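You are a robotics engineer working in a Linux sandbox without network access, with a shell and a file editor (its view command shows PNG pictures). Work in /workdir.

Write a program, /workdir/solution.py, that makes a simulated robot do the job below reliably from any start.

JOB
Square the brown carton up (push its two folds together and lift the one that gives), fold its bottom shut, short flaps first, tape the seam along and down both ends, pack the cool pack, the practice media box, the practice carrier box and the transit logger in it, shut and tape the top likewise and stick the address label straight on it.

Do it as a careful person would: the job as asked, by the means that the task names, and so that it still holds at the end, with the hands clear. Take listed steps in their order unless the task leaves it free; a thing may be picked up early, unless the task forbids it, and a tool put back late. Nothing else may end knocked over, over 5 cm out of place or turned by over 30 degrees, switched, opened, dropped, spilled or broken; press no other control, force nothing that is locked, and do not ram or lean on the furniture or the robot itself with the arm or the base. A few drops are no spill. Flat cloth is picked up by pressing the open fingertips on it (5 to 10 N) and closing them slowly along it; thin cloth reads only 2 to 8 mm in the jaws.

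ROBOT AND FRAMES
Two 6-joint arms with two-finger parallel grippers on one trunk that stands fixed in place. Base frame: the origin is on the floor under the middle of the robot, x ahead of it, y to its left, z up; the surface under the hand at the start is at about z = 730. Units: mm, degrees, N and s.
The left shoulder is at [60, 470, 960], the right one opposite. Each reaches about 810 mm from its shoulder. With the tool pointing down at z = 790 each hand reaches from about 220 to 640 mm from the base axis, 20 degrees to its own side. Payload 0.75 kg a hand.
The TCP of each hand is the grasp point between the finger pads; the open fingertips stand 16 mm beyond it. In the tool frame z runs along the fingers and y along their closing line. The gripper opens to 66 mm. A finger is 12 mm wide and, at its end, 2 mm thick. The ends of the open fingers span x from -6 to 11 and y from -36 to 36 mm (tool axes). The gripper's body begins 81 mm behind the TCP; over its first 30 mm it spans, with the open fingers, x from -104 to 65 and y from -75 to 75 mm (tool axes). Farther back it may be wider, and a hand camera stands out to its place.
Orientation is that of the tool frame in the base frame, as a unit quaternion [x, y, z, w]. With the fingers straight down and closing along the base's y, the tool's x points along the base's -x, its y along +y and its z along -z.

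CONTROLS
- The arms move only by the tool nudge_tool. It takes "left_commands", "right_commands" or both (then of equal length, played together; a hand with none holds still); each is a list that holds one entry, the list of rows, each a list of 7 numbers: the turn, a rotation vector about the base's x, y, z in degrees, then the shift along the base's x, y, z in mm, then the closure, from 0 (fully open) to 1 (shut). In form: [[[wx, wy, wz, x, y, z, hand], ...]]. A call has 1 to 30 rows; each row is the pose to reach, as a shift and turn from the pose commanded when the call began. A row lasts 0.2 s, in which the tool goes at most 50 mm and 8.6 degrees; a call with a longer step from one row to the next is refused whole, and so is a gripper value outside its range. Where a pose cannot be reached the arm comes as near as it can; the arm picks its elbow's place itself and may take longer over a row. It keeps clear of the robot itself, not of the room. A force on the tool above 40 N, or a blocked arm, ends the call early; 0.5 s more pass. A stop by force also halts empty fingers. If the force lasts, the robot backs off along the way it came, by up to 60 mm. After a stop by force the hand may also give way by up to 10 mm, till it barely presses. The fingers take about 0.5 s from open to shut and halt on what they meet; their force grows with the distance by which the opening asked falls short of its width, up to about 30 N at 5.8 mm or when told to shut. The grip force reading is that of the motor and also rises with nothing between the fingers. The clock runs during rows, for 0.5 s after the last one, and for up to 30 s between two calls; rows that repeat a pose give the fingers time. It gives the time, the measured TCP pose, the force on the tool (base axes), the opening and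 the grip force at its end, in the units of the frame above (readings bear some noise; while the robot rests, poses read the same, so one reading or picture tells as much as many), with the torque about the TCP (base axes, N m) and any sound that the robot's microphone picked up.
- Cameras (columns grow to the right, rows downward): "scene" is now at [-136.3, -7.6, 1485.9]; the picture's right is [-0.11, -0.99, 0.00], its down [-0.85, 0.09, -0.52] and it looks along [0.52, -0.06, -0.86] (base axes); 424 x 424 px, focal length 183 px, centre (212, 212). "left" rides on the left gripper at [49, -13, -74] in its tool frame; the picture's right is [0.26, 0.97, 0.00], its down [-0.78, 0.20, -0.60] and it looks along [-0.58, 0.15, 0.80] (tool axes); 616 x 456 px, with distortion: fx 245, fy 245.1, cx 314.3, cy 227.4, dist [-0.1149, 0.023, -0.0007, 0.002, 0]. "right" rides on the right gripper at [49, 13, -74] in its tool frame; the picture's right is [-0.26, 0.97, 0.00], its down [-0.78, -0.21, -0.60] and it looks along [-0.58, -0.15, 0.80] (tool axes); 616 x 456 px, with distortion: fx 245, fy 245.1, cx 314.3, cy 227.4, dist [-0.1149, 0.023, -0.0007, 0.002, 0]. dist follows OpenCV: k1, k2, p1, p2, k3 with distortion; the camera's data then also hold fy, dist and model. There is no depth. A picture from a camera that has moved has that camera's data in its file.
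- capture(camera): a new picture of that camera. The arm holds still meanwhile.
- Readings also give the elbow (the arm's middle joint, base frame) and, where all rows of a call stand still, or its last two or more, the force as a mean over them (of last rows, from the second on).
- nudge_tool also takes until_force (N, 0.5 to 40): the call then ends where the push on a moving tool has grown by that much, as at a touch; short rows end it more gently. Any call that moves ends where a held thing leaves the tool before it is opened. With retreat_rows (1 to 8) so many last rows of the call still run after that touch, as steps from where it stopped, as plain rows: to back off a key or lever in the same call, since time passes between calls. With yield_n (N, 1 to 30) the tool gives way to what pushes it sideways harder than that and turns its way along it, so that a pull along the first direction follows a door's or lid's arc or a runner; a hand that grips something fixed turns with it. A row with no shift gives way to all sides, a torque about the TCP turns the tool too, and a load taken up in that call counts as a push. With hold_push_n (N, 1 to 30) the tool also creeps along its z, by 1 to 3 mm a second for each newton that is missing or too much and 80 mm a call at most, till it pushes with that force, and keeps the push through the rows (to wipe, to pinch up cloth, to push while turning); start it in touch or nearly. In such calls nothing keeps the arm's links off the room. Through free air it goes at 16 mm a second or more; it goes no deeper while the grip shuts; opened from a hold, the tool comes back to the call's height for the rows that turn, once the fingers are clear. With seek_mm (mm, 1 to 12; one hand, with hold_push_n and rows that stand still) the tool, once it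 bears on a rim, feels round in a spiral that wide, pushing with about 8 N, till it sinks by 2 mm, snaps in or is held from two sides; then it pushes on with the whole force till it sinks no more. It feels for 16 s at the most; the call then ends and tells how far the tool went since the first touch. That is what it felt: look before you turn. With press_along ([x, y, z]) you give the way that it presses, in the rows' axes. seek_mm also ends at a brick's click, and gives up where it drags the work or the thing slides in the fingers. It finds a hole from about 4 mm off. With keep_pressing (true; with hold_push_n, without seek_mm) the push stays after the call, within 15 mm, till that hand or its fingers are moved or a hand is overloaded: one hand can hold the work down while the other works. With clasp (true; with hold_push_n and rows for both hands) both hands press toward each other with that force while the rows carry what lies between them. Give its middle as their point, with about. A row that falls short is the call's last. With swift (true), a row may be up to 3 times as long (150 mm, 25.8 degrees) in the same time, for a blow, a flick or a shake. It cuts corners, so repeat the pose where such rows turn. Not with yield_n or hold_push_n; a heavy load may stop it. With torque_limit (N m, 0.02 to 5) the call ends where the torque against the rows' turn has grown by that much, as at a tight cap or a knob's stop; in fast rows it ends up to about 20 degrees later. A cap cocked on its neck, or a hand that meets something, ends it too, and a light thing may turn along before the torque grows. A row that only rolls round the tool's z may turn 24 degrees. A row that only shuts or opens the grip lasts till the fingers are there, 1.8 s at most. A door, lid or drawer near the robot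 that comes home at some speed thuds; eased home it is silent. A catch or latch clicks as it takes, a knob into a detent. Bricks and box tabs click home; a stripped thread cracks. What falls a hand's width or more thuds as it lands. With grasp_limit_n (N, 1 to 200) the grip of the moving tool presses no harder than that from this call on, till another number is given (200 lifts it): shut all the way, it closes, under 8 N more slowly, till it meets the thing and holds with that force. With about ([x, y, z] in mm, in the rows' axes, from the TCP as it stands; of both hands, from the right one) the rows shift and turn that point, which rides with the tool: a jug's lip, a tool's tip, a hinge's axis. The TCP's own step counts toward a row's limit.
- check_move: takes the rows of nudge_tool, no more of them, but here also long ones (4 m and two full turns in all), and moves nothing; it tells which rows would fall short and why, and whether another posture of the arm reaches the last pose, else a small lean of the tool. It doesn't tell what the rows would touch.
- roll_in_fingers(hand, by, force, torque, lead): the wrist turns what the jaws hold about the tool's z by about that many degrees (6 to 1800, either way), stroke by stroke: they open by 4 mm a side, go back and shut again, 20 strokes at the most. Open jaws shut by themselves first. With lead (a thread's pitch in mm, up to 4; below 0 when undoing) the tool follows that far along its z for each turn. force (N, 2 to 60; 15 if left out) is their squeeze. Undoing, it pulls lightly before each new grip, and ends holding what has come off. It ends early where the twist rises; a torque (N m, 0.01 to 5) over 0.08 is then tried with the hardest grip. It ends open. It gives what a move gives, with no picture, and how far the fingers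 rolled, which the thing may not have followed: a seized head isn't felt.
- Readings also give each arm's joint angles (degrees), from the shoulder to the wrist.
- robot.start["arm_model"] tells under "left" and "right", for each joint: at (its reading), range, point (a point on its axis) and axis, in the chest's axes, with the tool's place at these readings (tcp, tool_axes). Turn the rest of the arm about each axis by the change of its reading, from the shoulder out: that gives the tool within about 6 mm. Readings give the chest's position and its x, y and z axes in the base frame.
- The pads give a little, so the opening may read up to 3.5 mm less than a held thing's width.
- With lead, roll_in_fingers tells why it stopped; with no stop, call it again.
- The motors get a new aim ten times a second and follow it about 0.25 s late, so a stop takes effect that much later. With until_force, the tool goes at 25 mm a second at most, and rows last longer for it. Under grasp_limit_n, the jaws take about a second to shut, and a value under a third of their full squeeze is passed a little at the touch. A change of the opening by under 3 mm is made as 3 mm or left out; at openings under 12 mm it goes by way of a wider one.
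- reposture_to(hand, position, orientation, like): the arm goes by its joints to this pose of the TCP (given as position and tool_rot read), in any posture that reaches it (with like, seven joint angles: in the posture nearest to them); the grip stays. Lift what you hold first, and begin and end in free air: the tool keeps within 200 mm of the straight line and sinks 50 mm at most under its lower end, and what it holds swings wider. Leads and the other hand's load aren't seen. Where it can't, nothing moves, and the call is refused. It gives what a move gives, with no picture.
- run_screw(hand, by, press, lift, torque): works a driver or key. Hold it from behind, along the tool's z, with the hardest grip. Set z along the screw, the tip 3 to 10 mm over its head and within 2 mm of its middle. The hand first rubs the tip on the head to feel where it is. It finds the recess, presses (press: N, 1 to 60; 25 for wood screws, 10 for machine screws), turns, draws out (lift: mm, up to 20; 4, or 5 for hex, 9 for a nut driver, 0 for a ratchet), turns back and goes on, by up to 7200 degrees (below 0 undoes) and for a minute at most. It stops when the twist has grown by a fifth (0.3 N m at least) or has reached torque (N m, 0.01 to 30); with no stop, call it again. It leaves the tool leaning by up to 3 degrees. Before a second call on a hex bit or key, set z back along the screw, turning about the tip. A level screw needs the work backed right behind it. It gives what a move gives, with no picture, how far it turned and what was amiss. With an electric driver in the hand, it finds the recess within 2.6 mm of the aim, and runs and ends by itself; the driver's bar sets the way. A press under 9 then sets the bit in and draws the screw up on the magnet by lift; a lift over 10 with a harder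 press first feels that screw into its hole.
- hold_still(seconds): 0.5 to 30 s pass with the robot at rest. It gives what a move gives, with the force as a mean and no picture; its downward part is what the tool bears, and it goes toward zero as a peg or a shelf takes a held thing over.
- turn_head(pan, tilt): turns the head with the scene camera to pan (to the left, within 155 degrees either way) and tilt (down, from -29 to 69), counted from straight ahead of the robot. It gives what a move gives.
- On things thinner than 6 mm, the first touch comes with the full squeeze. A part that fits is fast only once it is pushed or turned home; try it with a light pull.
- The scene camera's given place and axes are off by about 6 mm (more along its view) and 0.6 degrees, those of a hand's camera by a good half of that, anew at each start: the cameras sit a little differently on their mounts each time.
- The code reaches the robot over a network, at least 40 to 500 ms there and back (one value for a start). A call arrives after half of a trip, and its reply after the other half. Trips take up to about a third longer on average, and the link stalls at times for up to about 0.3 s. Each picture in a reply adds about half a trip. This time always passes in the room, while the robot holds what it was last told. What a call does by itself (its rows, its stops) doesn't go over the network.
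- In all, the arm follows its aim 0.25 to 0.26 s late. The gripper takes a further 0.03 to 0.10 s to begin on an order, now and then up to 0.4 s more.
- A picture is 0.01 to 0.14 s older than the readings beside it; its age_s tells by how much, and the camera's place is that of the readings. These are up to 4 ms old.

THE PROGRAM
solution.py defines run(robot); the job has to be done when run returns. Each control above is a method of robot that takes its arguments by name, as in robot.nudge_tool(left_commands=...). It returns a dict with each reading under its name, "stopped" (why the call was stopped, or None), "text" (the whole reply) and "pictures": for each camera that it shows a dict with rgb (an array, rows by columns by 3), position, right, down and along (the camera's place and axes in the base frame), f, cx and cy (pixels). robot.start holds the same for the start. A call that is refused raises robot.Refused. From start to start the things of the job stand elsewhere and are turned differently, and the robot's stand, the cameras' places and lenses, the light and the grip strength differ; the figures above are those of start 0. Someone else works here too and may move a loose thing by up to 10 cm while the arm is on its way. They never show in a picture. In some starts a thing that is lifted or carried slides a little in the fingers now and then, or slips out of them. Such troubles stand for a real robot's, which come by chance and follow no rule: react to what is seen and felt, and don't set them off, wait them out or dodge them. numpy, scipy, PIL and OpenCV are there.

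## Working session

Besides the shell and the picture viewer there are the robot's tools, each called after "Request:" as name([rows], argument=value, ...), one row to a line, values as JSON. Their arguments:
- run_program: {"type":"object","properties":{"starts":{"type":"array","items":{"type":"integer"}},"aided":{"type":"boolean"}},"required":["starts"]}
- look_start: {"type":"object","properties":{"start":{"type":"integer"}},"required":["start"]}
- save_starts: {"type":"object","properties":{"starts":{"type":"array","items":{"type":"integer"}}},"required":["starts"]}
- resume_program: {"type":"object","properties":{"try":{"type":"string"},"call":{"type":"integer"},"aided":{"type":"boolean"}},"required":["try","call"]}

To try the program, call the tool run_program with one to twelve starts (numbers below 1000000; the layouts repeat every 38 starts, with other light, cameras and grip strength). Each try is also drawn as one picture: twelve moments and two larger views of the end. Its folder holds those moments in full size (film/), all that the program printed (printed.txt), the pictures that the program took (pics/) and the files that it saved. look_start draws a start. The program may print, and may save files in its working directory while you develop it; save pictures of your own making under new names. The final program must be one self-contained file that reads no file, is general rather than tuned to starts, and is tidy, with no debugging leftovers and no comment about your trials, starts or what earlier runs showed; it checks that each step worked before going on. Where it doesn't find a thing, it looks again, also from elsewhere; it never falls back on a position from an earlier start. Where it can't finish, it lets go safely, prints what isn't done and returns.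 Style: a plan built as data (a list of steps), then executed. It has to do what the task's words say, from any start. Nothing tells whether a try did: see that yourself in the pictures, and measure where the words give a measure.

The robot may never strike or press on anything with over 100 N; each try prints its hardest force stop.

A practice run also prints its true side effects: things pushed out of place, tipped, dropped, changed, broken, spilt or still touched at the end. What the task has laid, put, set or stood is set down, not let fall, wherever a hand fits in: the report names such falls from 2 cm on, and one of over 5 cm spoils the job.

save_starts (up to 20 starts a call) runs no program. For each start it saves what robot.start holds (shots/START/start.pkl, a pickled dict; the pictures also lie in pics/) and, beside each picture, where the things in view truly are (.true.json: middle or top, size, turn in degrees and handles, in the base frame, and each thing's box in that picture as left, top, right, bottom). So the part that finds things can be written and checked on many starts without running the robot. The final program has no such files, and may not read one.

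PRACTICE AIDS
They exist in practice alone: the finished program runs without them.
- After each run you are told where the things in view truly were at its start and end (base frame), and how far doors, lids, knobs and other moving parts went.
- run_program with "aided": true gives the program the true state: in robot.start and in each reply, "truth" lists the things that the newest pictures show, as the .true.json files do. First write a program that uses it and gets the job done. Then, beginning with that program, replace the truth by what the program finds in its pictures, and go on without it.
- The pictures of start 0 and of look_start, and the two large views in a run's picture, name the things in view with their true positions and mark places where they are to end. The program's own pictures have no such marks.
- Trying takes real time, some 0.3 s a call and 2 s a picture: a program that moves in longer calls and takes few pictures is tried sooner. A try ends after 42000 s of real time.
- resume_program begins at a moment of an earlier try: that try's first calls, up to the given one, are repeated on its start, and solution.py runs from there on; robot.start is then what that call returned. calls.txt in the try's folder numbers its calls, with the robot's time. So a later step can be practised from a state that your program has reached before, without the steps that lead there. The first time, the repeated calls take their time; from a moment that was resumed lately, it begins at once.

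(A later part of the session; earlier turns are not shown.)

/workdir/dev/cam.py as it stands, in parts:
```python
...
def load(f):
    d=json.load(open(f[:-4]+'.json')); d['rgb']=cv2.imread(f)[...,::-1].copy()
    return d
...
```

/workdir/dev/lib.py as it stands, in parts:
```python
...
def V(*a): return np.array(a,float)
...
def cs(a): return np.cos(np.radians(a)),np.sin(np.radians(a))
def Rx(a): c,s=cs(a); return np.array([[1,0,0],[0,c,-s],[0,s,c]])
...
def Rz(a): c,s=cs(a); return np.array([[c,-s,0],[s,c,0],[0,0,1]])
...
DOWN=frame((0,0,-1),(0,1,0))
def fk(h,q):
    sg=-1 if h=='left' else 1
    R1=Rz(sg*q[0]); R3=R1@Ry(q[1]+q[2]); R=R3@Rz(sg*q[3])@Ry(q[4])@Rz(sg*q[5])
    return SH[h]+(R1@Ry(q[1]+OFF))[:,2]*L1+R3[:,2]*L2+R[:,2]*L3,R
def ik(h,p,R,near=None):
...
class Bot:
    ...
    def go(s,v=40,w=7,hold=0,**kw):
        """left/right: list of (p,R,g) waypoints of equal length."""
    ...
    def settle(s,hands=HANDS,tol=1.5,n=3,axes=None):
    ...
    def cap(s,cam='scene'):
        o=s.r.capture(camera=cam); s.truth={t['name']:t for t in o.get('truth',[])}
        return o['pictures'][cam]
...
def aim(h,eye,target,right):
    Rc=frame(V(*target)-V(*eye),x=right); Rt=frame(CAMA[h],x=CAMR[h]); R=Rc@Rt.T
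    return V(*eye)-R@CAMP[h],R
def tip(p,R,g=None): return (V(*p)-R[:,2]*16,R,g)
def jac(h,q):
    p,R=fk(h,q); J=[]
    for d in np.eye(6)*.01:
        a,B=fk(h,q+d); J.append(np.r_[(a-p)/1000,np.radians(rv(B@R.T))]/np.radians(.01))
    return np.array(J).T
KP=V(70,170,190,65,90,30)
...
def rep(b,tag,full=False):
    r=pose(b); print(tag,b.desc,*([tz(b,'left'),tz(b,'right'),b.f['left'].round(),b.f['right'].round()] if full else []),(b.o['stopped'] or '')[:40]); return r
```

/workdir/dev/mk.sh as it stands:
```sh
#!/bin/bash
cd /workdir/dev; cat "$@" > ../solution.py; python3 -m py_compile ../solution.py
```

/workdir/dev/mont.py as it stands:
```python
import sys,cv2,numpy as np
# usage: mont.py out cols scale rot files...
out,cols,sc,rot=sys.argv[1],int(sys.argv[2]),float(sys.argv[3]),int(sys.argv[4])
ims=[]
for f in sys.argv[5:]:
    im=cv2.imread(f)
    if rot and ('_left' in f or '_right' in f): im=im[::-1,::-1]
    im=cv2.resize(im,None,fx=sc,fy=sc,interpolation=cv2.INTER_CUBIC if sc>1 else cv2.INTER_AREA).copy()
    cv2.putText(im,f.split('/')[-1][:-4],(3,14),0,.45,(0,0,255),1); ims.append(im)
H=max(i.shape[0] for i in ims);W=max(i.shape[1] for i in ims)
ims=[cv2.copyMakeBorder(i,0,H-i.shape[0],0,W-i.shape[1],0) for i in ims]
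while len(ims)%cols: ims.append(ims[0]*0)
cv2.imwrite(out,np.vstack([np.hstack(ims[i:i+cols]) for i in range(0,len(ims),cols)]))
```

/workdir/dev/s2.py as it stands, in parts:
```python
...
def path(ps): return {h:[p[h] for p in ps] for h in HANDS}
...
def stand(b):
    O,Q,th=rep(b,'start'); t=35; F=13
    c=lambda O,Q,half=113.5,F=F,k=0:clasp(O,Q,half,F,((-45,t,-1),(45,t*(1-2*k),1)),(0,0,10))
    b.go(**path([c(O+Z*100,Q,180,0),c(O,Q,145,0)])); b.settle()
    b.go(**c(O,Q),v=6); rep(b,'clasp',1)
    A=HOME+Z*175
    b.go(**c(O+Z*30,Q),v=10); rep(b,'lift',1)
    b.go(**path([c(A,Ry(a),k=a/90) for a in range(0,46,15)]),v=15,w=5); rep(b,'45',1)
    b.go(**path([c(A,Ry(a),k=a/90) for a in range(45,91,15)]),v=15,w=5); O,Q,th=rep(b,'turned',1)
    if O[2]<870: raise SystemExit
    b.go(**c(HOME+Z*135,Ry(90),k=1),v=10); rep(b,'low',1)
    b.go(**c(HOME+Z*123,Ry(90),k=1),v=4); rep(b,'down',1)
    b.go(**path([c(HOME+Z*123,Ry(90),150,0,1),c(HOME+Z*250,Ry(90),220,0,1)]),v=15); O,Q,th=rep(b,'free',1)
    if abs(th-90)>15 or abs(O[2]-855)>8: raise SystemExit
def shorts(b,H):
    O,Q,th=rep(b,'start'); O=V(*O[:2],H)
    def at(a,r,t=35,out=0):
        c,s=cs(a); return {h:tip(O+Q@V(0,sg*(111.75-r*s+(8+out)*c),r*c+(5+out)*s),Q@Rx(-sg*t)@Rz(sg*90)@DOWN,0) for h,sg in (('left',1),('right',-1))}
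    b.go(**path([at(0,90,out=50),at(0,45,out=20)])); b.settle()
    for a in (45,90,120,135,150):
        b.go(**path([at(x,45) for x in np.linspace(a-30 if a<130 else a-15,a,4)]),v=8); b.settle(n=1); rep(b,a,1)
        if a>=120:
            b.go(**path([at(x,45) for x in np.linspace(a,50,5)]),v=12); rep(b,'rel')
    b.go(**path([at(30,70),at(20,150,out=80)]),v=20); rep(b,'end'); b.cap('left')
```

Request:
resume_program(try="024_start3", call=41, aided=true)

```text
start 3: the program ran to its end; ended at 226 s after 97 calls; force stops 0; side effects: none; picture: runs/031_start3/film.png
truly, at the start (base frame, mm): brown carton middle [420.0, -15.0, 732.0], turned -90.0 degrees; cool pack middle [367.0, 174.0, 742.0], turned 162.0 degrees; brown carton inside top [375.0, -15.0, 808.0], turned -90.0 degrees; practice media box middle [363.0, 392.0, 749.0], turned -106.0 degrees; practice carrier box middle [549.0, 256.0, 743.0], turned -108.0 degrees; transit logger middle [432.0, 276.0, 739.0], turned 107.0 degrees; address label middle [375.0, -535.0, 806.0], turned -90.0 degrees; brown carton back bottom flap middle [331.0, -165.0, 741.0], turned to 0.0 degrees (shut 90.0, open 0.0); brown carton back wall middle [420.0, -165.0, 741.0], turned to 178.0 degrees (shut 90.0, open 0.0); brown carton front bottom flap middle [331.0, -15.0, 732.0], turned to 0.0 degrees (shut 90.0, open 0.0); brown carton left bottom flap middle [335.0, 20.0, 738.0], turned to 0.0 degrees (shut 90.0, open 0.0); brown carton left wall middle [420.0, 20.0, 738.0], turned to 2.0 degrees (shut 90.0, open 0.0); brown carton back top flap middle [509.0, -165.0, 741.0], turned to 0.0 degrees (shut 90.0, open 0.0); brown carton front top flap middle [509.0, -15.0, 732.0],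 turned to 0.0 degrees (shut 90.0, open 0.0); brown carton left top flap middle [505.0, 20.0, 738.0], turned to 0.0 degrees (shut 90.0, open 0.0); blue tape gun middle [444.0, -391.0, 759.0], turned 10.0 degrees
truly, at the end (base frame, mm): brown carton middle [417.0, 40.0, 732.0], turned -95.0 degrees; cool pack middle [367.0, 192.0, 742.0], turned 167.0 degrees; practice media box middle [363.0, 392.0, 749.0], turned -106.0 degrees; practice carrier box middle [549.0, 256.0, 743.0], turned -108.0 degrees; transit logger middle [424.0, 273.0, 739.0], turned 101.0 degrees; address label middle [375.0, -535.0, 806.0], turned -90.0 degrees; brown carton right wall middle [406.0, -88.0, 807.0], turned to 77.4 degrees (shut 90.0, open 0.0); brown carton left wall middle [425.0, 135.0, 807.0], turned to 77.4 degrees (shut 90.0, open 0.0); brown carton right top flap middle [491.0, -95.0, 807.0], turned to 1.4 degrees (shut 90.0, open 0.0); brown carton left bottom flap middle [341.0, 142.0, 807.0], turned to -0.0 degrees (shut 90.0, open 0.0); brown carton left top flap middle [510.0, 127.0, 807.0], turned to 0.0 degrees (shut 90.0, open 0.0); brown carton right bottom flap middle [321.0, -81.0, 806.0], turned to 0.0 degrees (shut 90.0, open 0.0); brown carton back wall middle [414.0, 7.0, 882.0], turned to 102.6 degrees (shut 90.0, open 0.0); brown carton back top flap middle [503.0, -1.0, 882.0], turned to 0.0 degrees (shut 90.0, open 0.0); brown carton back bottom flap middle [326.0, 15.0, 882.0], turned to 0.0 degrees (shut 90.0, open 0.0); blue tape gun middle [444.0, -391.0, 759.0], turned 10.0 degrees
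truly, parts that move: brown carton back bottom flap turns from 90 (shut) to 0 (open) degrees: 0 at the start, 0 to 0 on the way, 0 at the end; brown carton back wall turns from 90 (shut) to 0 (open) degrees: 178 at the start, 87.6 to 178 on the way, 102.6 at the end; brown carton front bottom flap turns from 90 (shut) to 0 (open) degrees: 0 at the start, 0 to 0.5 on the way, 0.5 at the end; brown carton left bottom flap turns from 90 (shut) to 0 (open) degrees: 0 at the start, 0 to 0 on the way, -0 at the end; brown carton left wall turns from 90 (shut) to 0 (open) degrees: 2 at the start, 2 to 92.4 on the way, 77.4 at the end; brown carton back top flap turns from 90 (shut) to 0 (open) degrees: 0 at the start, 0 to 0 on the way, 0 at the end; brown carton front top flap turns from 90 (shut) to 0 (open) degrees: 0 at the start, 0 to 0 on the way, 0 at the end; brown carton left top flap turns from 90 (shut) to 0 (open) degrees: 0 at the start, 0 to 0 on the way, 0 at the end
t -1.58148304142955 [ 28.   38.3 112.5 111.   55.8 176.6]
LIMIT left -4.904778941364867 [  28.    32.6  113.5  107.9   54.2 -178. ]
1 24 5 O=[420.   -2.4 822.5] yaw=-4.3 u=[57.1 -4.3  0.1] roll=-7 th=80.5  [422.1 104.1 875.3] [ 402.3 -119.   855.1] [ 1.  1. -6.] [ 6.  2. -6.] 
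LIMIT left -4.416062699296077 [ 23.3  37.7 114.5 108.6  57.3 175.9]
LIMIT left -1.1041239473860855 [ 21.6  37.6 114.7 106.8  58.2 176.1]
TEXT ['left hand out of reach, approached as far as the arm can: row 1 (row 1: joint 6 at its end (1 is at the shoulder); short by 19.0 mm and 2.0 degrees)']
TEXT ['left hand out of reach, approached as far as the arm can: row 1 (row 1: joint 6 at its end (1 is at the shoulder); short by 21.0 mm and 2.0 degrees)']
LIMIT left -1.7094122726887804 [ 27.9  38.1 112.7 109.2  57.  176.7]
LIMIT left -4.76618195622973 [  27.9   32.4  113.7  106.2   55.6 -177.9]
1 24 10 O=[422.6   7.3 820.3] yaw=-4.5 u=[57.1 -4.5  0. ] roll=-6 th=81.0  [428.4 113.  872.9] [ 407.  -109.9  853.2] [ 3.  6. -5.] [ 6. -4. -5.] 
LIMIT left -4.553836548238706 [ 21.6  37.6 114.7 106.8  58.2 176.1]
LIMIT left -2.524755866071615 [ 22.1  34.1 116.8 106.4  51.7 177.5]
TEXT ['left hand out of reach, approached as far as the arm can: row 1 (row 1: joint 6 at its end (1 is at the shoulder); short by 12.0 mm and 1.0 degrees)']
TEXT ['left hand out of reach, approached as far as the arm can: row 1 (row 1: joint 6 at its end (1 is at the shoulder); short by 17.0 mm and 1.0 degrees)']
LIMIT left -3.1165227082800016 [ 28.5  34.6 114.8 108.8  50.6 178.1]
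LIMIT left -4.856785851836634 [  28.5   28.9  115.5  104.7   49.1 -175.5]
1 30 10 O=[421.7  10.1 852. ] yaw=-4.5 u=[57.1 -4.5  0.1] roll=-23 th=57.8  [418.3 103.6 864.6] [399.1 -93.4 857.3] [ 3. -0. -5.] [ 6.  2. -5.] 
LIMIT left -4.97433956622325 [ 22.1  34.1 116.8 106.4  51.7 177.5]
LIMIT left -4.318763789689541 [  27.1   26.   121.6  109.2   32.9 -179.3]
LIMIT left -2.8417277395910503 [ 27.2  27.2 122.1 111.9  33.8 177.8]
TEXT ['left hand out of reach, approached as far as the arm can: row 1 (row 1: joint 6 at its end (1 is at the shoulder); short by 10.0 mm and 1.0 degrees)']
LIMIT left -4.253948239527745 [  33.4   26.7  119.   111.2   31.8 -178.5]
LIMIT left -2.3607079587307283 [  33.4   21.2  118.8  101.8   30.2 -167.5]
1 45 10 O=[424.1  20.1 854. ] yaw=-1.8 u=[57.3 -1.8  0. ] roll=-24 th=59.9 rt=2 [416.  117.4 855.2] [399.4 -84.8 845.8] [-1.  2. -4.] [ 1. -2. -4.] 
LIMIT left -4.906871844946181 [  27.1   26.   121.6  109.2   32.9 -179.3]
```

```bash
cd /workdir && grep -v -e LIMIT -e TEXT runs/031_start3/printed.txt | head -9
```

```text
-1 10 5 O=[399.1 -16.  831.5] yaw=-6.0 u=[57.  -6.  -0.9] roll=-1 th=89.3  [407.9  94.7 841.9] [ 380.4 -131.8  846.4] [ 4.  4. -8.] [ 4. -5. -7.] 
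-1 18 5 O=[406.6 -20.2 839.9] yaw=-5.2 u=[57.1 -5.2 -0.5] roll=0 th=89.9  [412.6  91.9 854.2] [ 391.3 -138.2  856.2] [ 5.  3. -9.] [ 6. -4. -6.] 
-1 24 5 O=[411.8 -23.4 840.1] yaw=-4.9 u=[57.1 -4.9  0.2] roll=0 th=90.0  [417.3  89.2 853.4] [ 396.2 -142.3  855.3] [ 5.  4. -8.] [ 6. -4. -6.] 
-1 24 10 O=[419.  -27.9 835.7] yaw=-5.1 u=[57.1 -5.  -0.6] roll=2 th=92.4  [419.5  85.9 852.6] [ 399.6 -146.   847.9] [ 4.  9. -7.] [ 7. -8. -7.] 
-1 30 10 O=[417.8 -29.4 808.8] yaw=-1.8 u=[57.3 -1.8  0.1] roll=-0 th=91.8  [428.8  84.2 855.3] [ 407.2 -148.3  848. ] [ 6.  7. -7.] [ 6. -8. -5.] 
-1 45 10 O=[417.  -30.6 808.8] yaw=-1.0 u=[57.3 -1.  -0. ] roll=0 th=91.3  [422.8  84.7 854.8] [ 402.6 -151.9  845.8] [ 0. 10. -4.] [ 3. -9. -5.] 
1 10 5 O=[415.9 -26.  808.5] yaw=-3.2 u=[57.2 -3.2  0. ] roll=0 th=86.2  [418.   95.1 909.9] [ 402.2 -146.   856.7] [ 6. -2. -5.] [ 4.  1. -6.] 
1 18 5 O=[417.  -13.1 808.5] yaw=-4.3 u=[57.1 -4.3 -0. ] roll=0 th=86.2  [417.5  94.5 890. ] [ 404.4 -133.5  856.6] [ 2.  0. -5.] [ 6.  2. -6.] 
1 24 5 O=[420.   -2.4 822.5] yaw=-4.3 u=[57.1 -4.3  0.1] roll=-7 th=80.5  [422.1 104.1 875.3] [ 402.3 -119.   855.1] [ 1.  1. -6.] [ 6.  2. -6.] 
```

```bash
cd /workdir
sed -i 's/t=35; F=13/t=16; F=8/; s/(0,0,10))/(0,0,20))/' dev/s2.py && cat > dev/r.py <<'E'
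def run(robot):
    b=Bot(robot); stand(b); shorts(b,730+125+47)
E
dev/mk.sh lib.py s1.py s2.py r.py
```

```text
(no output)
```

Request:
resume_program(try="024_start3", call=41, aided=true)

```text
start 3: the program ran to its end; ended at 139 s after 46 calls; force stops 1, the hardest at 42 N; side effects: none; picture: runs/032_start3/film.png
truly, at the start (base frame, mm): brown carton middle [420.0, -15.0, 732.0], turned -90.0 degrees; cool pack middle [367.0, 174.0, 742.0], turned 162.0 degrees; brown carton inside top [375.0, -15.0, 808.0], turned -90.0 degrees; practice media box middle [363.0, 392.0, 749.0], turned -106.0 degrees; practice carrier box middle [549.0, 256.0, 743.0], turned -108.0 degrees; transit logger middle [432.0, 276.0, 739.0], turned 107.0 degrees; address label middle [375.0, -535.0, 806.0], turned -90.0 degrees; brown carton back bottom flap middle [331.0, -165.0, 741.0], turned to 0.0 degrees (shut 90.0, open 0.0); brown carton back wall middle [420.0, -165.0, 741.0], turned to 178.0 degrees (shut 90.0, open 0.0); brown carton front bottom flap middle [331.0, -15.0, 732.0], turned to 0.0 degrees (shut 90.0, open 0.0); brown carton left bottom flap middle [335.0, 20.0, 738.0], turned to 0.0 degrees (shut 90.0, open 0.0); brown carton left wall middle [420.0, 20.0, 738.0], turned to 2.0 degrees (shut 90.0, open 0.0); brown carton back top flap middle [509.0, -165.0, 741.0], turned to 0.0 degrees (shut 90.0, open 0.0); brown carton front top flap middle [509.0, -15.0, 732.0], turned to 0.0 degrees (shut 90.0, open 0.0); brown carton left top flap middle [505.0, 20.0, 738.0], turned to 0.0 degrees (shut 90.0, open 0.0); blue tape gun middle [444.0, -391.0, 759.0], turned 10.0 degrees
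truly, at the end (base frame, mm): brown carton middle [379.0, -95.0, 856.0], turned -3.0 degrees; cool pack middle [367.0, 191.0, 742.0], turned 166.0 degrees; brown carton inside top [382.0, -19.0, 901.0], turned -3.0 degrees; practice media box middle [363.0, 392.0, 749.0], turned -106.0 degrees; practice carrier box middle [549.0, 256.0, 743.0], turned -108.0 degrees; transit logger middle [432.0, 276.0, 739.0], turned 107.0 degrees; address label middle [375.0, -535.0, 806.0], turned -90.0 degrees; brown carton front bottom flap middle [379.0, -96.0, 945.0], turned to -0.3 degrees (shut 90.0, open 0.0); brown carton back bottom flap middle [462.0, 33.0, 945.0], turned to -0.4 degrees (shut 90.0, open 0.0); brown carton left bottom flap middle [310.0, -25.0, 941.0], turned to 1.2 degrees (shut 90.0, open 0.0); brown carton right bottom flap middle [531.0, -37.0, 941.0], turned to 1.3 degrees (shut 90.0, open 0.0); brown carton back wall middle [462.0, 33.0, 856.0], turned to 121.2 degrees (shut 90.0, open 0.0); brown carton left wall middle [309.0, -25.0, 856.0], turned to 58.8 degrees (shut 90.0, open 0.0); brown carton right wall middle [532.0, -37.0, 856.0], turned to 58.8 degrees (shut 90.0, open 0.0); brown carton front top flap middle [379.0, -95.0, 768.0], turned to 0.7 degrees (shut 90.0, open 0.0); brown carton back top flap middle [462.0, 32.0, 768.0], turned to 1.5 degrees (shut 90.0, open 0.0)
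truly, parts that move: brown carton back bottom flap turns from 90 (shut) to 0 (open) degrees: 0 at the start, -1.1 to 0 on the way, -0.4 at the end; brown carton back wall turns from 90 (shut) to 0 (open) degrees: 178 at the start, 89.3 to 178 on the way, 121.2 at the end; brown carton front bottom flap turns from 90 (shut) to 0 (open) degrees: 0 at the start, -0.3 to 0.5 on the way, -0.3 at the end; brown carton left bottom flap turns from 90 (shut) to 0 (open) degrees: 0 at the start, 0 to 3.6 on the way, 1.2 at the end; brown carton left wall turns from 90 (shut) to 0 (open) degrees: 2 at the start, 2 to 90.7 on the way, 58.8 at the end; brown carton back top flap turns from 90 (shut) to 0 (open) degrees: 0 at the start, -4.2 to 2.8 on the way, 1.5 at the end; brown carton front top flap turns from 90 (shut) to 0 (open) degrees: 0 at the start, -0.2 to 0.9 on the way, 0.7 at the end; brown carton left top flap turns from 90 (shut) to 0 (open) degrees: 0 at the start, 0 to 0 on the way, 0 at the end
start O=[392.  -17.2 808.5] yaw=-6.3 u=[56.9 -6.3  0.1] roll=0 th=85.7  
clasp O=[399.2 -17.7 808.6] yaw=-5.3 u=[57.1 -5.3 -0. ] roll=0 th=90.0  [403.5  94.5 828.2] [ 378.9 -132.6  827. ] [-6. 13.  6.] [ -5. -12.   6.] 
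lift O=[401.5 -17.9 826.8] yaw=-5.6 u=[57.  -5.6 -0.5] roll=-1 th=90.0  [406.5  94.5 845. ] [ 381.  -132.7  846.5] [ 6.  5. -8.] [ 5. -6. -7.] 
45 O=[406.3 -39.4 894.3] yaw=3.0 u=[ 39.6   1.  -41.4] roll=-1 th=87.7  [411.4  72.2 912.1] [ 420.  -155.4  918.8] [-5. 11.  2.] [  1. -10.   1.] 
turned O=[399.1 -39.8 886.6] yaw=6.3 u=[ -1.1   1.5 -57.3] roll=2 th=84.0  [412.   70.5 898.2] [ 432.  -159.1  894.4] [-6.  9.  1.] [ 6. -7. -5.] 
low O=[400.1 -39.3 856.3] yaw=5.2 u=[  0.    0.  -57.3] roll=-0 th=85.5 bt=2 [415.6  72.2 865.3] [ 430.7 -158.1  866.9] [-7. 12.  7.] [ -2. -14.  12.] 
down O=[401.5 -39.5 856.3] yaw=4.9 u=[  0.1   0.  -57.3] roll=-0 th=85.3 bt=2 [418.4  72.1 857.8] [ 430.4 -159.   856. ] [-6. 11. 12.] [ -2. -10.   8.] 
free O=[397.5 -37.7 856.3] yaw=5.0 u=[  0.1   0.  -57.3] roll=0 th=85.3  [420.7 178.4 969.4] [ 423.7 -258.4  965.2] [ 6. -2. -4.] [ 0.  1. -5.] 
start O=[397.5 -37.7 856.3] yaw=5.0 u=[  0.1   0.  -57.3] roll=0 th=85.3  
45 O=[389.5 -36.9 856.3] yaw=57.6 u=[  0.    0.  -57.3] roll=0 th=49.7 lb=3 rb=3 [391.8  48.2 936.5] [ 407.6 -124.6  937.7] [-6.  5. -1.] [-6. -5. -0.] 
90 O=[390.7 -30.5 856.2] yaw=75.0 u=[ -0.   -0.  -57.3] roll=0 th=36.5 lb=1 rb=1 [392.9  28.  905.2] [ 402.4 -102.1  907.6] [0. 0. 8.] [-0. -2.  3.] 
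120 O=[391.7 -32.9 856.2] yaw=75.8 u=[ -0.   -0.1 -57.3] roll=-0 th=32.7 bt=-4 [395.2  21.8 904.9] [404.  -99.  895.9] [ 3. -2. 35.] [-6. -6. 20.] 
rel O=[390.7 -35.3 867.9] yaw=71.5 u=[  3.3  -7.8 -56.7] roll=-6 th=51.7  
STOP stopped in row 1 (left hand): the force on the tool passed its limit at 42 N (the readings
135 O=[393.8 -39.6 856.2] yaw=74.9 u=[  0.   -0.2 -57.3] roll=-0 th=37.4  [393.8  22.4 903.5] [ 399.5 -113.8  864.1] [-2.  1.  2.] [-2. -1. -0.] stopped in row 1 (left hand): the force 
rel O=[393.1 -23.3 881.7] yaw=71.8 u=[ -1.8  15.2 -55.2] roll=7 th=48.7  
150 O=[420.5 -41.3 856.4] yaw=86.2 u=[  0.   -0.1 -57.3] roll=-0 th=56.7  [394.7  26.6 906.8] [ 403.4 -122.8  860.3] [ 2. -2. 30.] [-2. -1.  1.] 
rel O=[420.4 -31.1 856.2] yaw=87.4 u=[ -0.1   0.1 -57.3] roll=0 th=58.8  
end O=[420.4 -31.1 856.2] yaw=87.4 u=[ -0.1   0.1 -57.3] roll=0 th=58.8
```

```bash
cd /workdir && cat runs/032_start3/calls.txt | sed -n 42,62p | tr '\n' ';'; python3 - <<'E'
s=open('dev/s2.py').read()
s=s[:s.index('def shorts')]+'''def shorts(b,H):
    O,Q,th=rep(b,'start'); O=V(*O[:2],H)
    def at(a,out=0,up=0):
        K=(0,30,60,90,120,135,150); r=np.interp(a,K,(55,55,52,45,48,52,56))+up; t=np.interp(a,K,(78,55,30,22,12,8,4))
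        c,s=cs(a); n=out+3+5*abs(cs(90-a-t)[1])
        return {h:tip(O+Q@V(0,sg*(110-r*s+n*c),r*c+n*s),Q@Rx(-sg*t)@Rz(sg*90)@DOWN,0) for h,sg in (('left',1),('right',-1))}
    b.go(**path([at(0,70,20),at(0,20)])); b.settle(); a0=0
    for a in (20,45,70,90,120,135,150):
        b.go(**path([at(x) for x in np.linspace(a0,a,4)]),v=8,w=4); b.settle(n=1); O1,Q1,th=rep(b,a,1); a0=a
        if abs(th-90)>15: raise SystemExit
        if a>=120:
            b.go(**path([at(x) for x in np.linspace(a,60,5)]),v=12); rep(b,'rel'); a0=60
    b.go(**path([at(45,20),at(20,80,60)]),v=20); rep(b,'end'); b.cap('left')
'''
open('dev/s2.py','w').write(s)
E
cat > dev/r.py <<'E'
def run(robot):
    b=Bot(robot); shorts(b,730+126+47)
E
dev/mk.sh lib.py s1.py s2.py r.py
```

```text
42 78.3 s capture;43 82.1 s nudge_tool;44 83.1 s nudge_tool;45 85.6 s nudge_tool;46 85.8 s capture;47 87.2 s nudge_tool;48 87.4 s capture;49 91.8 s nudge_tool;50 92.1 s capture;51 95.5 s nudge_tool;52 95.7 s capture;53 97.3 s nudge_tool;54 97.5 s capture;55 99.0 s nudge_tool;56 99.2 s capture;57 102.8 s nudge_tool;58 103.0 s capture;59 103.3 s capture;60 106.4 s nudge_tool;61 107.3 s nudge_tool;62 108.2 s nudge_tool;
```

Request:
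resume_program(try="032_start3", call=57, aided=true)

```text
start 3: the program ran to its end; ended at 144 s after 34 calls; force stops 2, the hardest at 49 N; side effects: none; picture: runs/033_start3/film.png
truly, at the start (base frame, mm): brown carton middle [420.0, -15.0, 732.0], turned -90.0 degrees; cool pack middle [367.0, 174.0, 742.0], turned 162.0 degrees; brown carton inside top [375.0, -15.0, 808.0], turned -90.0 degrees; practice media box middle [363.0, 392.0, 749.0], turned -106.0 degrees; practice carrier box middle [549.0, 256.0, 743.0], turned -108.0 degrees; transit logger middle [432.0, 276.0, 739.0], turned 107.0 degrees; address label middle [375.0, -535.0, 806.0], turned -90.0 degrees; brown carton back bottom flap middle [331.0, -165.0, 741.0], turned to 0.0 degrees (shut 90.0, open 0.0); brown carton back wall middle [420.0, -165.0, 741.0], turned to 178.0 degrees (shut 90.0, open 0.0); brown carton front bottom flap middle [331.0, -15.0, 732.0], turned to 0.0 degrees (shut 90.0, open 0.0); brown carton left bottom flap middle [335.0, 20.0, 738.0], turned to 0.0 degrees (shut 90.0, open 0.0); brown carton left wall middle [420.0, 20.0, 738.0], turned to 2.0 degrees (shut 90.0, open 0.0); brown carton back top flap middle [509.0, -165.0, 741.0], turned to 0.0 degrees (shut 90.0, open 0.0); brown carton front top flap middle [509.0, -15.0, 732.0], turned to 0.0 degrees (shut 90.0, open 0.0); brown carton left top flap middle [505.0, 20.0, 738.0], turned to 0.0 degrees (shut 90.0, open 0.0); blue tape gun middle [444.0, -391.0, 759.0], turned 10.0 degrees
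truly, at the end (base frame, mm): brown carton middle [328.0, -31.0, 856.0], turned -82.0 degrees; cool pack middle [367.0, 191.0, 742.0], turned 166.0 degrees; brown carton inside top [404.0, -20.0, 901.0], turned -82.0 degrees; practice media box middle [363.0, 392.0, 749.0], turned -106.0 degrees; practice carrier box middle [549.0, 256.0, 743.0], turned -108.0 degrees; transit logger middle [432.0, 276.0, 739.0], turned 107.0 degrees; address label middle [375.0, -535.0, 806.0], turned -90.0 degrees; brown carton left bottom flap middle [393.0, 52.0, 917.0], turned to 69.5 degrees (shut 90.0, open 0.0); brown carton right bottom flap middle [417.0, -101.0, 921.0], turned to 61.7 degrees (shut 90.0, open 0.0); brown carton back bottom flap middle [481.0, -16.0, 945.0], turned to 0.1 degrees (shut 90.0, open 0.0); brown carton front bottom flap middle [327.0, -31.0, 945.0], turned to -1.4 degrees (shut 90.0, open 0.0); brown carton left wall middle [390.0, 87.0, 856.0], turned to 87.4 degrees (shut 90.0, open 0.0); brown carton right wall middle [420.0, -134.0, 856.0], turned to 87.4 degrees (shut 90.0, open 0.0); brown carton back wall middle [481.0, -16.0, 856.0], turned to 92.6 degrees (shut 90.0, open 0.0); brown carton left top flap middle [390.0, 87.0, 772.0], turned to 0.0 degrees (shut 90.0, open 0.0); brown carton right top flap middle [420.0, -134.0, 772.0], turned to -0.0 degrees (shut 90.0, open 0.0)
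truly, parts that move: brown carton back bottom flap turns from 90 (shut) to 0 (open) degrees: 0 at the start, -1.5 to 0.6 on the way, 0.1 at the end; brown carton back wall turns from 90 (shut) to 0 (open) degrees: 178 at the start, 88.6 to 178 on the way, 92.6 at the end; brown carton front bottom flap turns from 90 (shut) to 0 (open) degrees: 0 at the start, -1.9 to 0.5 on the way, -1.4 at the end; brown carton left bottom flap turns from 90 (shut) to 0 (open) degrees: 0 at the start, 0 to 125.1 on the way, 69.5 at the end; brown carton left wall turns from 90 (shut) to 0 (open) degrees: 2 at the start, 2 to 91.4 on the way, 87.4 at the end; brown carton back top flap turns from 90 (shut) to 0 (open) degrees: 0 at the start, 0 to 2.8 on the way, 2.7 at the end; brown carton front top flap turns from 90 (shut) to 0 (open) degrees: 0 at the start, 0 to 0 on the way, 0 at the end; brown carton left top flap turns from 90 (shut) to 0 (open) degrees: 0 at the start, 0 to 0 on the way, 0 at the end
start O=[397.5 -37.7 856.3] yaw=5.0 u=[  0.1   0.  -57.3] roll=0 th=85.3  
20 O=[398.3 -35.5 856.3] yaw=6.8 u=[ -0.   -0.  -57.3] roll=0 th=88.7 lb=18 rb=21 [389.2  55.9 955. ] [ 407.1 -132.4  954.5] [-0.  4. -3.] [ 2. -4. -2.] 
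45 O=[398.3 -35.  856.3] yaw=6.8 u=[ -0.   -0.  -57.3] roll=0 th=89.0 lb=40 rb=45 [392.7  34.7 950.3] [ 406.2 -110.4  945. ] [-1.  4.  4.] [ 2. -4.  1.] 
70 O=[394.5 -33.  856.2] yaw=7.1 u=[  0.   -0.  -57.3] roll=-0 th=88.5 lb=65 rb=64 [389.2  21.  928.4] [401.4 -95.6 930.1] [-1.  1.  6.] [-0. -1.  5.] 
90 O=[393.6 -33.  856.3] yaw=7.1 u=[  0.    0.  -57.3] roll=-0 th=88.6 lb=85 rb=85 [386.2  22.3 908.6] [398.  -95.7 909.9] [-1. -1.  5.] [-2.  1.  4.] 
120 O=[400.2 -31.8 856.3] yaw=7.2 u=[ -0.1  -0.  -57.3] roll=-0 th=88.3 lb=116 rb=99 [394.5  29.6 882.8] [ 407.7 -103.7  899.3] [-0.  4.  4.] [ -5. -12.  36.] 
rel O=[392.7 -34.  856.3] yaw=7.9 u=[ -0.   -0.  -57.3] roll=0 th=91.4 lb=77 rb=87 
STOP stopped in row 10 (right hand): the force on the tool passed its limit at 40 N (the readin
135 O=[400.6 -28.2 856.3] yaw=8.1 u=[  0.    0.  -57.3] roll=0 th=87.4 lb=124 rb=99 [393.6  30.3 872.7] [ 411.3 -102.5  900.7] [  8. -10.   2.] [4. 4. 4.] stopped in row 10 (right hand): the forc
rel O=[395.6 -27.  856.3] yaw=8.1 u=[  0.    0.  -57.3] roll=-0 th=88.4 lb=69 rb=60 
STOP stopped in row 1 (right hand): the force on the tool passed its limit at 49 N (the reading
150 O=[407.7 -25.  856. ] yaw=8.2 u=[ -0.2  -0.  -57.3] roll=0 th=87.4 fb=-1 lb=108 rb=107 [407.5  39.2 890.8] [ 418.5 -112.7  899.1] [ 2. -2.  4.] [6. 5. 7.] stopped in row 1 (right hand): the force
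rel O=[404.8 -23.5 856.3] yaw=7.9 u=[  0.    0.  -57.3] roll=-0 th=87.4 lb=69 rb=61 
end O=[404.8 -23.5 856.3] yaw=7.9 u=[  0.    0.  -57.3] roll=-0 th=87.4 lb=69 rb=61
```

```bash
cd /workdir
python3 - <<'E'
import json,glob
T=json.load(open(glob.glob('/workdir/shots/3/pics/*scene.true.json')[0]))
T=T if isinstance(T,list) else T.get('things',T)
for t in T:
    if any(k in t['name'] for k in ('gun','label','inside','logger')): print(t)
E
cat dev/cam.py | head -40; ls runs | tail -40 | tr '\n' ' '
```

```text
{'name': 'brown carton inside', 'top': [375.0, -15.0, 808.0], 'size': [208.0, 138.0], 'yaw': -90.0}
{'name': 'transit logger', 'centre': [432.0, 276.0, 739.0], 'size': [68.0, 40.0, 18.0], 'yaw': 107.0, 'tilt': 0, 'foot_top_z': [730.0, 748.0], 'box': [114, 170, 133, 184]}
{'name': 'address label', 'centre': [375.0, -535.0, 806.0], 'size': [76.0, 114.0, 0.0], 'yaw': -90.0, 'tilt': 0, 'foot_top_z': [805.0, 806.0], 'box': [312, 148, 341, 172]}
{'name': 'blue tape gun', 'centre': [444.0, -391.0, 759.0], 'size': [307.0, 125.0, 58.0], 'yaw': 10.0, 'tilt': 0, 'foot_top_z': [730.0, 788.0], 'handles': [[355.0, -424.0, 759.0]], 'box': [263, 125, 307, 187]}
import json,cv2,numpy as np
from lib import *
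def load(f):
    d=json.load(open(f[:-4]+'.json')); d['rgb']=cv2.imread(f)[...,::-1].copy()
    return d
class Cam:
    def __init__(s,d):
        s.im=d['rgb']; s.p=V(*d['position']); R=np.column_stack([d['right'],d['down'],d['along']]); s.R=Rot.from_matrix(R).as_matrix()
        s.K=np.array([[d['f'],0,d['cx']],[0,d.get('fy',d['f']),d['cy']],[0,0,1.]]); s.D=V(*d.get('dist',[0]*5))
    def proj(s,P):
        P=np.asarray(P,float); c=(P-s.p)@s.R; z=np.maximum(c[...,2],1e-3); x=c[...,0]/z; y=c[...,1]/z
        r2=np.minimum(x*x+y*y,9); k1,k2,p1,p2,k3=s.D; a=1+k1*r2+k2*r2*r2+k3*r2**3
        xd=x*a+2*p1*x*y+p2*(r2+2*x*x); yd=y*a+p1*(r2+2*y*y)+2*p2*x*y
        return np.stack([xd*s.K[0,0]+s.K[0,2],yd*s.K[1,1]+s.K[1,2]],-1)
    def ray(s,uv):
        uv=np.asarray(uv,float); n=cv2.undistortPointsIter(uv.reshape(-1,1,2),s.K,s.D,None,None,(3,40,1e-6)).reshape(-1,2)
        return (np.c_[n,np.ones(len(n))]@s.R.T).reshape(uv.shape[:-1]+(3,))
    def hit(s,uv,z):
        r=s.ray(uv); return s.p+r*((z-s.p[2])/r[...,2:3])
    def ortho(s,x0,x1,y0,y1,z,res=1.):
        X,Y=np.meshgrid(np.arange(x1,x0,-res),np.arange(y1,y0,-res),indexing='ij')
        uv=s.proj(np.stack([X,Y,X*0+z],-1)).astype('float32')
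        return cv2.remap(s.im,uv[...,0],uv[...,1],cv2.INTER_CUBIC)
def grid(im,x0,x1,y0,y1,res,step=50):
    im=im.copy()
    for x in range(int(np.ceil(x0/step))*step,int(x1),step):
        r=int((x1-x)/res); im[r:r+1,::3]=(255,0,0); cv2.putText(im,str(x),(0,r),0,.4,(255,0,0),1)
    for y in range(int(np.ceil(y0/step))*step,int(y1),step):
        r=int((y1-y)/res); im[::3,r:r+1]=(255,0,0); cv2.putText(im,str(y),(r,12),0,.4,(255,0,0),1)
    return im
def fixcam(c,h,q,off=OFFS):
    p0,R0=fk(h,q); p1,R1=fk(h,q+off[h]); D=R1@R0.T
    c.p=p1+D@(c.p-p0); c.R=D@c.R; return c
002_start1 003_start3 004_start3 005_start3 005_start41 006_start3 007_start3 008_start3 009_start3 010_start3 011_start3 012_start3 013_start3 014_start3 015_start3 016_start3 017_start3 018_start3 019_start3 020_start3 021_start3 022_start3 023_start3 024_start3 025_start3 026_start3 027_start3 028_start3 029_start3 030_start3 031_start3 032_start3 033_start3 
```

```bash
cd /workdir && cat > dev/s3.py <<'E'
GRIP=V(40,0,-8); ROLLER=V(230,-33,0)
def gunG(s,tau,al):
    c,n=cs(al); x=s*c+tau*n; y=s*n-tau*c; return np.column_stack([x,y,np.cross(x,y)])
def gunpose(P,G,F=(0,0,0)):
    p,R=P+G@(GRIP-ROLLER),G@DOWN; q=ik('right',p,R); J=jac('right',q); F=V(*F)
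    return (*fk('right',q+np.degrees(J.T@np.r_[F,np.cross(P-p,F)/1000]/KP)),1)
def roller(b): G=b.R['right']@DOWN.T; return b.p['right']+G@(ROLLER-GRIP)
def gunrep(b,tag,cam=None):
    b.cap(cam or 'scene'); t=b.truth.get('blue tape gun',{}); G=b.R['right']@DOWN.T
    print(tag,'roller',roller(b),'slip',t.get('handles') and G.T@(V(*t['handles'][0])-b.p['right'])+GRIP,t and G.T@(V(*t['centre'])-b.p['right'])+GRIP,'f',b.f['right'].round(),'m',b.o['right_moment'],'gap',b.gap['right'],(b.o['stopped'] or '')[:60],[(n,t) for n,t in b.truth.items() if 'tape' in n and 'gun' not in n])
def pickgun(b):
    b.cap(); t=b.truth.get('blue tape gun',dict(yaw=10,handles=[(355,-424,759)])); G=Rz(t['yaw']); o=V(*t['handles'][0]); p=o+G@GRIP; R=G@DOWN
    b.go(right=[(p+Z*150,R,0),(p+Z*50,R,0)]); b.settle('right')
    b.go(right=(p,R,0),v=12); b.settle('right'); b.go(right=(p,R,1),hold=3); gunrep(b,'grip')
    b.go(right=(p+Z*60,R,1),v=10); gunrep(b,'lift'); b.go(right=(p+Z*180,R,1),v=25)
    return p,R
E
cat > dev/r.py <<'E'
def run(robot):
    b=Bot(robot); b.go(left=aim('left',(300,-60,1010),(420,-240,760),(1,0,0))+(0,))
    pickgun(b); P=lambda x,z:V(x,-240,742+z); G=lambda a:gunG(-Z,-X,a)
    b.go(right=[gunpose(P(500,80),G(15)),gunpose(P(500,20),G(15))],v=25,w=5); b.settle('right'); gunrep(b,'above','left')
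    b.go(right=gunpose(P(500,0),G(15),(0,0,-8)),v=4); gunrep(b,'press','left')
    for x in (480,440,380):
        b.go(right=gunpose(P(x,0),G(15),(0,0,-8)),v=6); gunrep(b,x,'left')
    b.go(right=gunpose(P(370,25),G(15)),v=6); gunrep(b,'up','left')
    for a,x,z in ((45,365,30),(65,360,45),(85,355,50),(95,345,55),(95,325,60),(60,325,100)):
        b.go(right=gunpose(P(x,z),G(a)),v=6,w=4); gunrep(b,a,'left')
E
dev/mk.sh lib.py s1.py s2.py s3.py r.py; tail -5 runs/033_start3/calls.txt
```

```text
87 140.8 s nudge_tool
88 141.0 s capture
89 143.4 s nudge_tool
90 143.6 s capture
91 143.9 s capture
```

Request:
run_program(starts=[3], aided=true)

```text
start 3: the program ran to its end; ended at 62 s after 41 calls; force stops 0; side effects: course gun is still touched; picture: runs/034_start3/film.png
truly, at the start (base frame, mm): brown carton middle [420.0, -15.0, 732.0], turned -90.0 degrees; cool pack middle [367.0, 174.0, 742.0], turned 162.0 degrees; brown carton inside top [375.0, -15.0, 808.0], turned -90.0 degrees; practice media box middle [363.0, 392.0, 749.0], turned -106.0 degrees; practice carrier box middle [549.0, 256.0, 743.0], turned -108.0 degrees; transit logger middle [432.0, 276.0, 739.0], turned 107.0 degrees; address label middle [375.0, -535.0, 806.0], turned -90.0 degrees; brown carton back bottom flap middle [331.0, -165.0, 741.0], turned to 0.0 degrees (shut 90.0, open 0.0); brown carton back wall middle [420.0, -165.0, 741.0], turned to 178.0 degrees (shut 90.0, open 0.0); brown carton front bottom flap middle [331.0, -15.0, 732.0], turned to 0.0 degrees (shut 90.0, open 0.0); brown carton left bottom flap middle [335.0, 20.0, 738.0], turned to 0.0 degrees (shut 90.0, open 0.0); brown carton left wall middle [420.0, 20.0, 738.0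], turned to 2.0 degrees (shut 90.0, open 0.0); brown carton back top flap middle [509.0, -165.0, 741.0], turned to 0.0 degrees (shut 90.0, open 0.0); brown carton front top flap middle [509.0, -15.0, 732.0], turned to 0.0 degrees (shut 90.0, open 0.0); brown carton left top flap middle [505.0, 20.0, 738.0], turned to 0.0 degrees (shut 90.0, open 0.0); blue tape gun middle [444.0, -391.0, 759.0], turned 10.0 degrees
truly, at the end (base frame, mm): cool pack middle [367.0, 174.0, 742.0], turned 162.0 degrees; brown carton inside top [376.0, -8.0, 808.0], turned -94.0 degrees; practice media box middle [363.0, 392.0, 749.0], turned -106.0 degrees; practice carrier box middle [549.0, 256.0, 743.0], turned -108.0 degrees; transit logger middle [432.0, 276.0, 739.0], turned 107.0 degrees; address label middle [375.0, -535.0, 806.0], turned -90.0 degrees; blue tape gun middle [469.0, -202.0, 876.0], turned 144.0 degrees; brown carton back top flap middle [498.0, -168.0, 741.0], turned to 0.4 degrees (shut 90.0, open 0.0); brown carton back wall middle [410.0, -161.0, 741.0], turned to 178.0 degrees (shut 90.0, open 0.0); brown carton left bottom flap middle [339.0, 30.0, 738.0], turned to 0.0 degrees (shut 90.0, open 0.0); brown carton front bottom flap middle [332.0, -5.0, 732.0], turned to -0.0 degrees (shut 90.0, open 0.0); brown carton back bottom flap middle [321.0, -155.0, 741.0], turned to 0.0 degrees (shut 90.0, open 0.0); brown carton left wall middle [423.0, 23.0, 738.0], turned to 2.0 degrees (shut 90.0, open 0.0); brown carton front top flap middle [509.0, -18.0, 732.0], turned to 0.0 degrees (shut 90.0, open 0.0); brown carton left top flap middle [508.0, 17.0, 738.0], turned to 0.0 degrees (shut 90.0, open 0.0); carton leaflet middle [789.0, -100.0, 863.0], turned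 -90.0 degrees
truly, parts that move: brown carton back bottom flap turns from 90 (shut) to 0 (open) degrees: 0 at the start, 0 to 0 on the way, 0 at the end; brown carton back wall turns from 90 (shut) to 0 (open) degrees: 178 at the start, 178 to 178 on the way, 178 at the end; brown carton front bottom flap turns from 90 (shut) to 0 (open) degrees: 0 at the start, 0 to 0 on the way, -0 at the end; brown carton left bottom flap turns from 90 (shut) to 0 (open) degrees: 0 at the start, 0 to 0 on the way, 0 at the end; brown carton left wall turns from 90 (shut) to 0 (open) degrees: 2 at the start, 2 to 2 on the way, 2 at the end; brown carton back top flap turns from 90 (shut) to 0 (open) degrees: 0 at the start, 0 to 0.5 on the way, 0.4 at the end; brown carton front top flap turns from 90 (shut) to 0 (open) degrees: 0 at the start, 0 to 0 on the way, 0 at the end; brown carton left top flap turns from 90 (shut) to 0 (open) degrees: 0 at the start, 0 to 0 on the way, 0 at the end
LIMIT left -8.0 [ 69.9  63.4  11.2 -17.5 101.6 -26.3]
TEXT ['left hand out of reach, approached as far as the arm can: row 9 (row 9: the arm would meet the other arm; short by 21.0 mm and 7.0 degrees)']
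grip roller [ 587.3 -423.8  757.2] slip [1.3 1.6 0.8] [93.8 21.8  1.2] f [-5. -1.  4.] m [0.23, -0.11, -0.02] gap 21.6  []
lift roller [ 580.  -425.4  797.8] slip [5.1 2.1 9. ] [ 96.2  20.8 -11.4] f [ 0.  0. -9.] m [-0.14, -0.06, 0.09] gap 21.8  []
above roller [ 500.7 -237.9  760.5] slip [14.   0.8 14.6] [ 90.7  17.3 -38.9] f [ 9.  1. -9.] m [-0.23, 0.03, -0.02] gap 21.6  []
press roller [ 504.2 -239.6  742.9] slip [13.8  0.7 15.3] [ 90.7  16.7 -38.3] f [-0.  0. -1.] m [-0.02, 0.0, 0.08] gap 21.6  []
480 roller [ 476.4 -238.6  738.7] slip [13.7  0.9 15.6] [ 90.4  16.5 -38.3] f [11.  1. -6.] m [0.12, 0.32, -0.15] gap 21.6  []
440 roller [ 436.1 -240.2  739.5] slip [13.4  0.6 15.6] [ 90.6  16.8 -37.9] f [ 9. -0. -8.] m [0.13, 0.18, 0.17] gap 21.6  []
380 roller [ 379.1 -241.2  741.8] slip [13.6  0.8 17.6] [ 90.4  16.8 -37.3] f [  7.   1. -11.] m [-0.11, 0.02, 0.18] gap 21.6  []
up roller [ 374.8 -237.2  776.6] slip [13.8  0.7 17.5] [ 90.5  16.7 -36.1] f [  8.   1. -10.] m [-0.33, -0.03, 0.01] gap 21.6  []
45 roller [ 368.8 -234.4  784.6] slip [13.1  1.  15.5] [ 90.2  16.  -37.8] f [-7. -0. -1.] m [-0.04, -0.14, -0.07] gap 21.6  []
65 roller [ 361.8 -233.9  799.1] slip [12.9  0.7 14.9] [ 90.7  17.1 -37.9] f [-8. -0.  1.] m [0.07, -0.12, 0.09] gap 21.6  []
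LIMIT right 0.7202579736381836 [  4.5  69.3  72.2  93.5  87.2 123.5]
85 roller [ 370.1 -234.3  832.6] slip [14.7  2.4 14.6] [ 93.2  11.9 -38.1] f [ 0. -0. 15.] m [0.22, 0.67, -0.33] gap 22.1  []
LIMIT right -2.1115478071809974 [  4.6  72.1  73.6  93.8  87.4 129.2]
95 roller [ 364.8 -233.8  831.7] slip [16.   4.7 14. ] [ 94.9   7.7 -38.7] f [16. -1. 22.] m [-1.9, -0.12, 1.26] gap 23.0  []
LIMIT right -1.3121380018828575 [  4.8  69.1  80.6  94.2  87.6 125.2]
95 roller [ 347.1 -233.   831.5] slip [16.1  5.  13.8] [ 94.7   7.9 -37.9] f [19.  2. 19.] m [-1.49, -0.24, 0.71] gap 22.8  []
60 roller [ 326.5 -233.4  846.8] slip [12.6 -0.3 13.2] [ 93.6  15.7 -33.9] f [  8.   0. -10.] m [0.06, -0.19, 0.13] gap 21.6  []
```

```bash
cd /workdir && ls runs/034_start3/pics/*.png | tr '\n' ' '; ls tmp/*gun* ; python3 dev/mont.py tmp/m.png 3 0.8 0 $(ls runs/034_start3/pics/*left.png | sed -n '1p;3p;5p;6p;8p;11p')
```

```text
runs/034_start3/pics/000_left.png runs/034_start3/pics/000_right.png runs/034_start3/pics/000_scene.png runs/034_start3/pics/002_scene.png runs/034_start3/pics/011_scene.png runs/034_start3/pics/013_scene.png runs/034_start3/pics/021_left.png runs/034_start3/pics/024_left.png runs/034_start3/pics/026_left.png runs/034_start3/pics/028_left.png runs/034_start3/pics/031_left.png runs/034_start3/pics/033_left.png runs/034_start3/pics/036_left.png runs/034_start3/pics/038_left.png runs/034_start3/pics/041_left.png runs/034_start3/pics/043_left.png runs/034_start3/pics/045_left.png runs/034_start3/pics/048_left.png ls: cannot access 'tmp/*gun*': No such file or directory
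```

View /workdir/tmp/m.png

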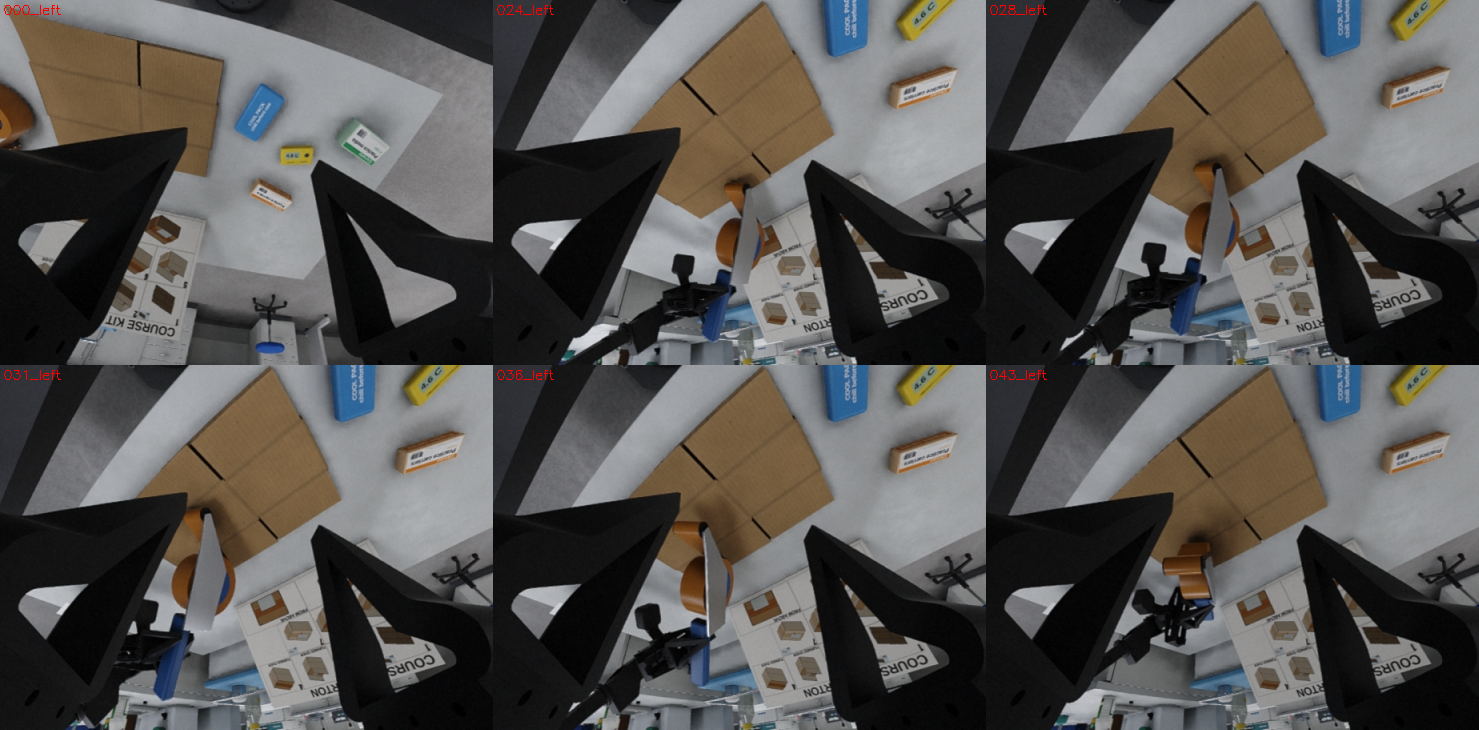

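```bash
cd /workdir
ls runs/00[346]_start3/pics/*right.png | tr '\n' ' '; python3 dev/mont.py tmp/m.png 4 0.5 1 $(ls runs/004_start3/pics/*right.png runs/006_start3/pics/*right.png | head -16)
```

```text
runs/003_start3/pics/000_right.png runs/003_start3/pics/004_right.png runs/003_start3/pics/006_right.png runs/003_start3/pics/009_right.png runs/003_start3/pics/011_right.png runs/003_start3/pics/013_right.png runs/003_start3/pics/016_right.png runs/003_start3/pics/018_right.png runs/003_start3/pics/020_right.png runs/004_start3/pics/000_right.png runs/004_start3/pics/004_right.png runs/004_start3/pics/008_right.png runs/004_start3/pics/011_right.png runs/004_start3/pics/015_right.png runs/004_start3/pics/018_right.png runs/004_start3/pics/020_right.png runs/004_start3/pics/023_right.png runs/006_start3/pics/000_right.png 
```

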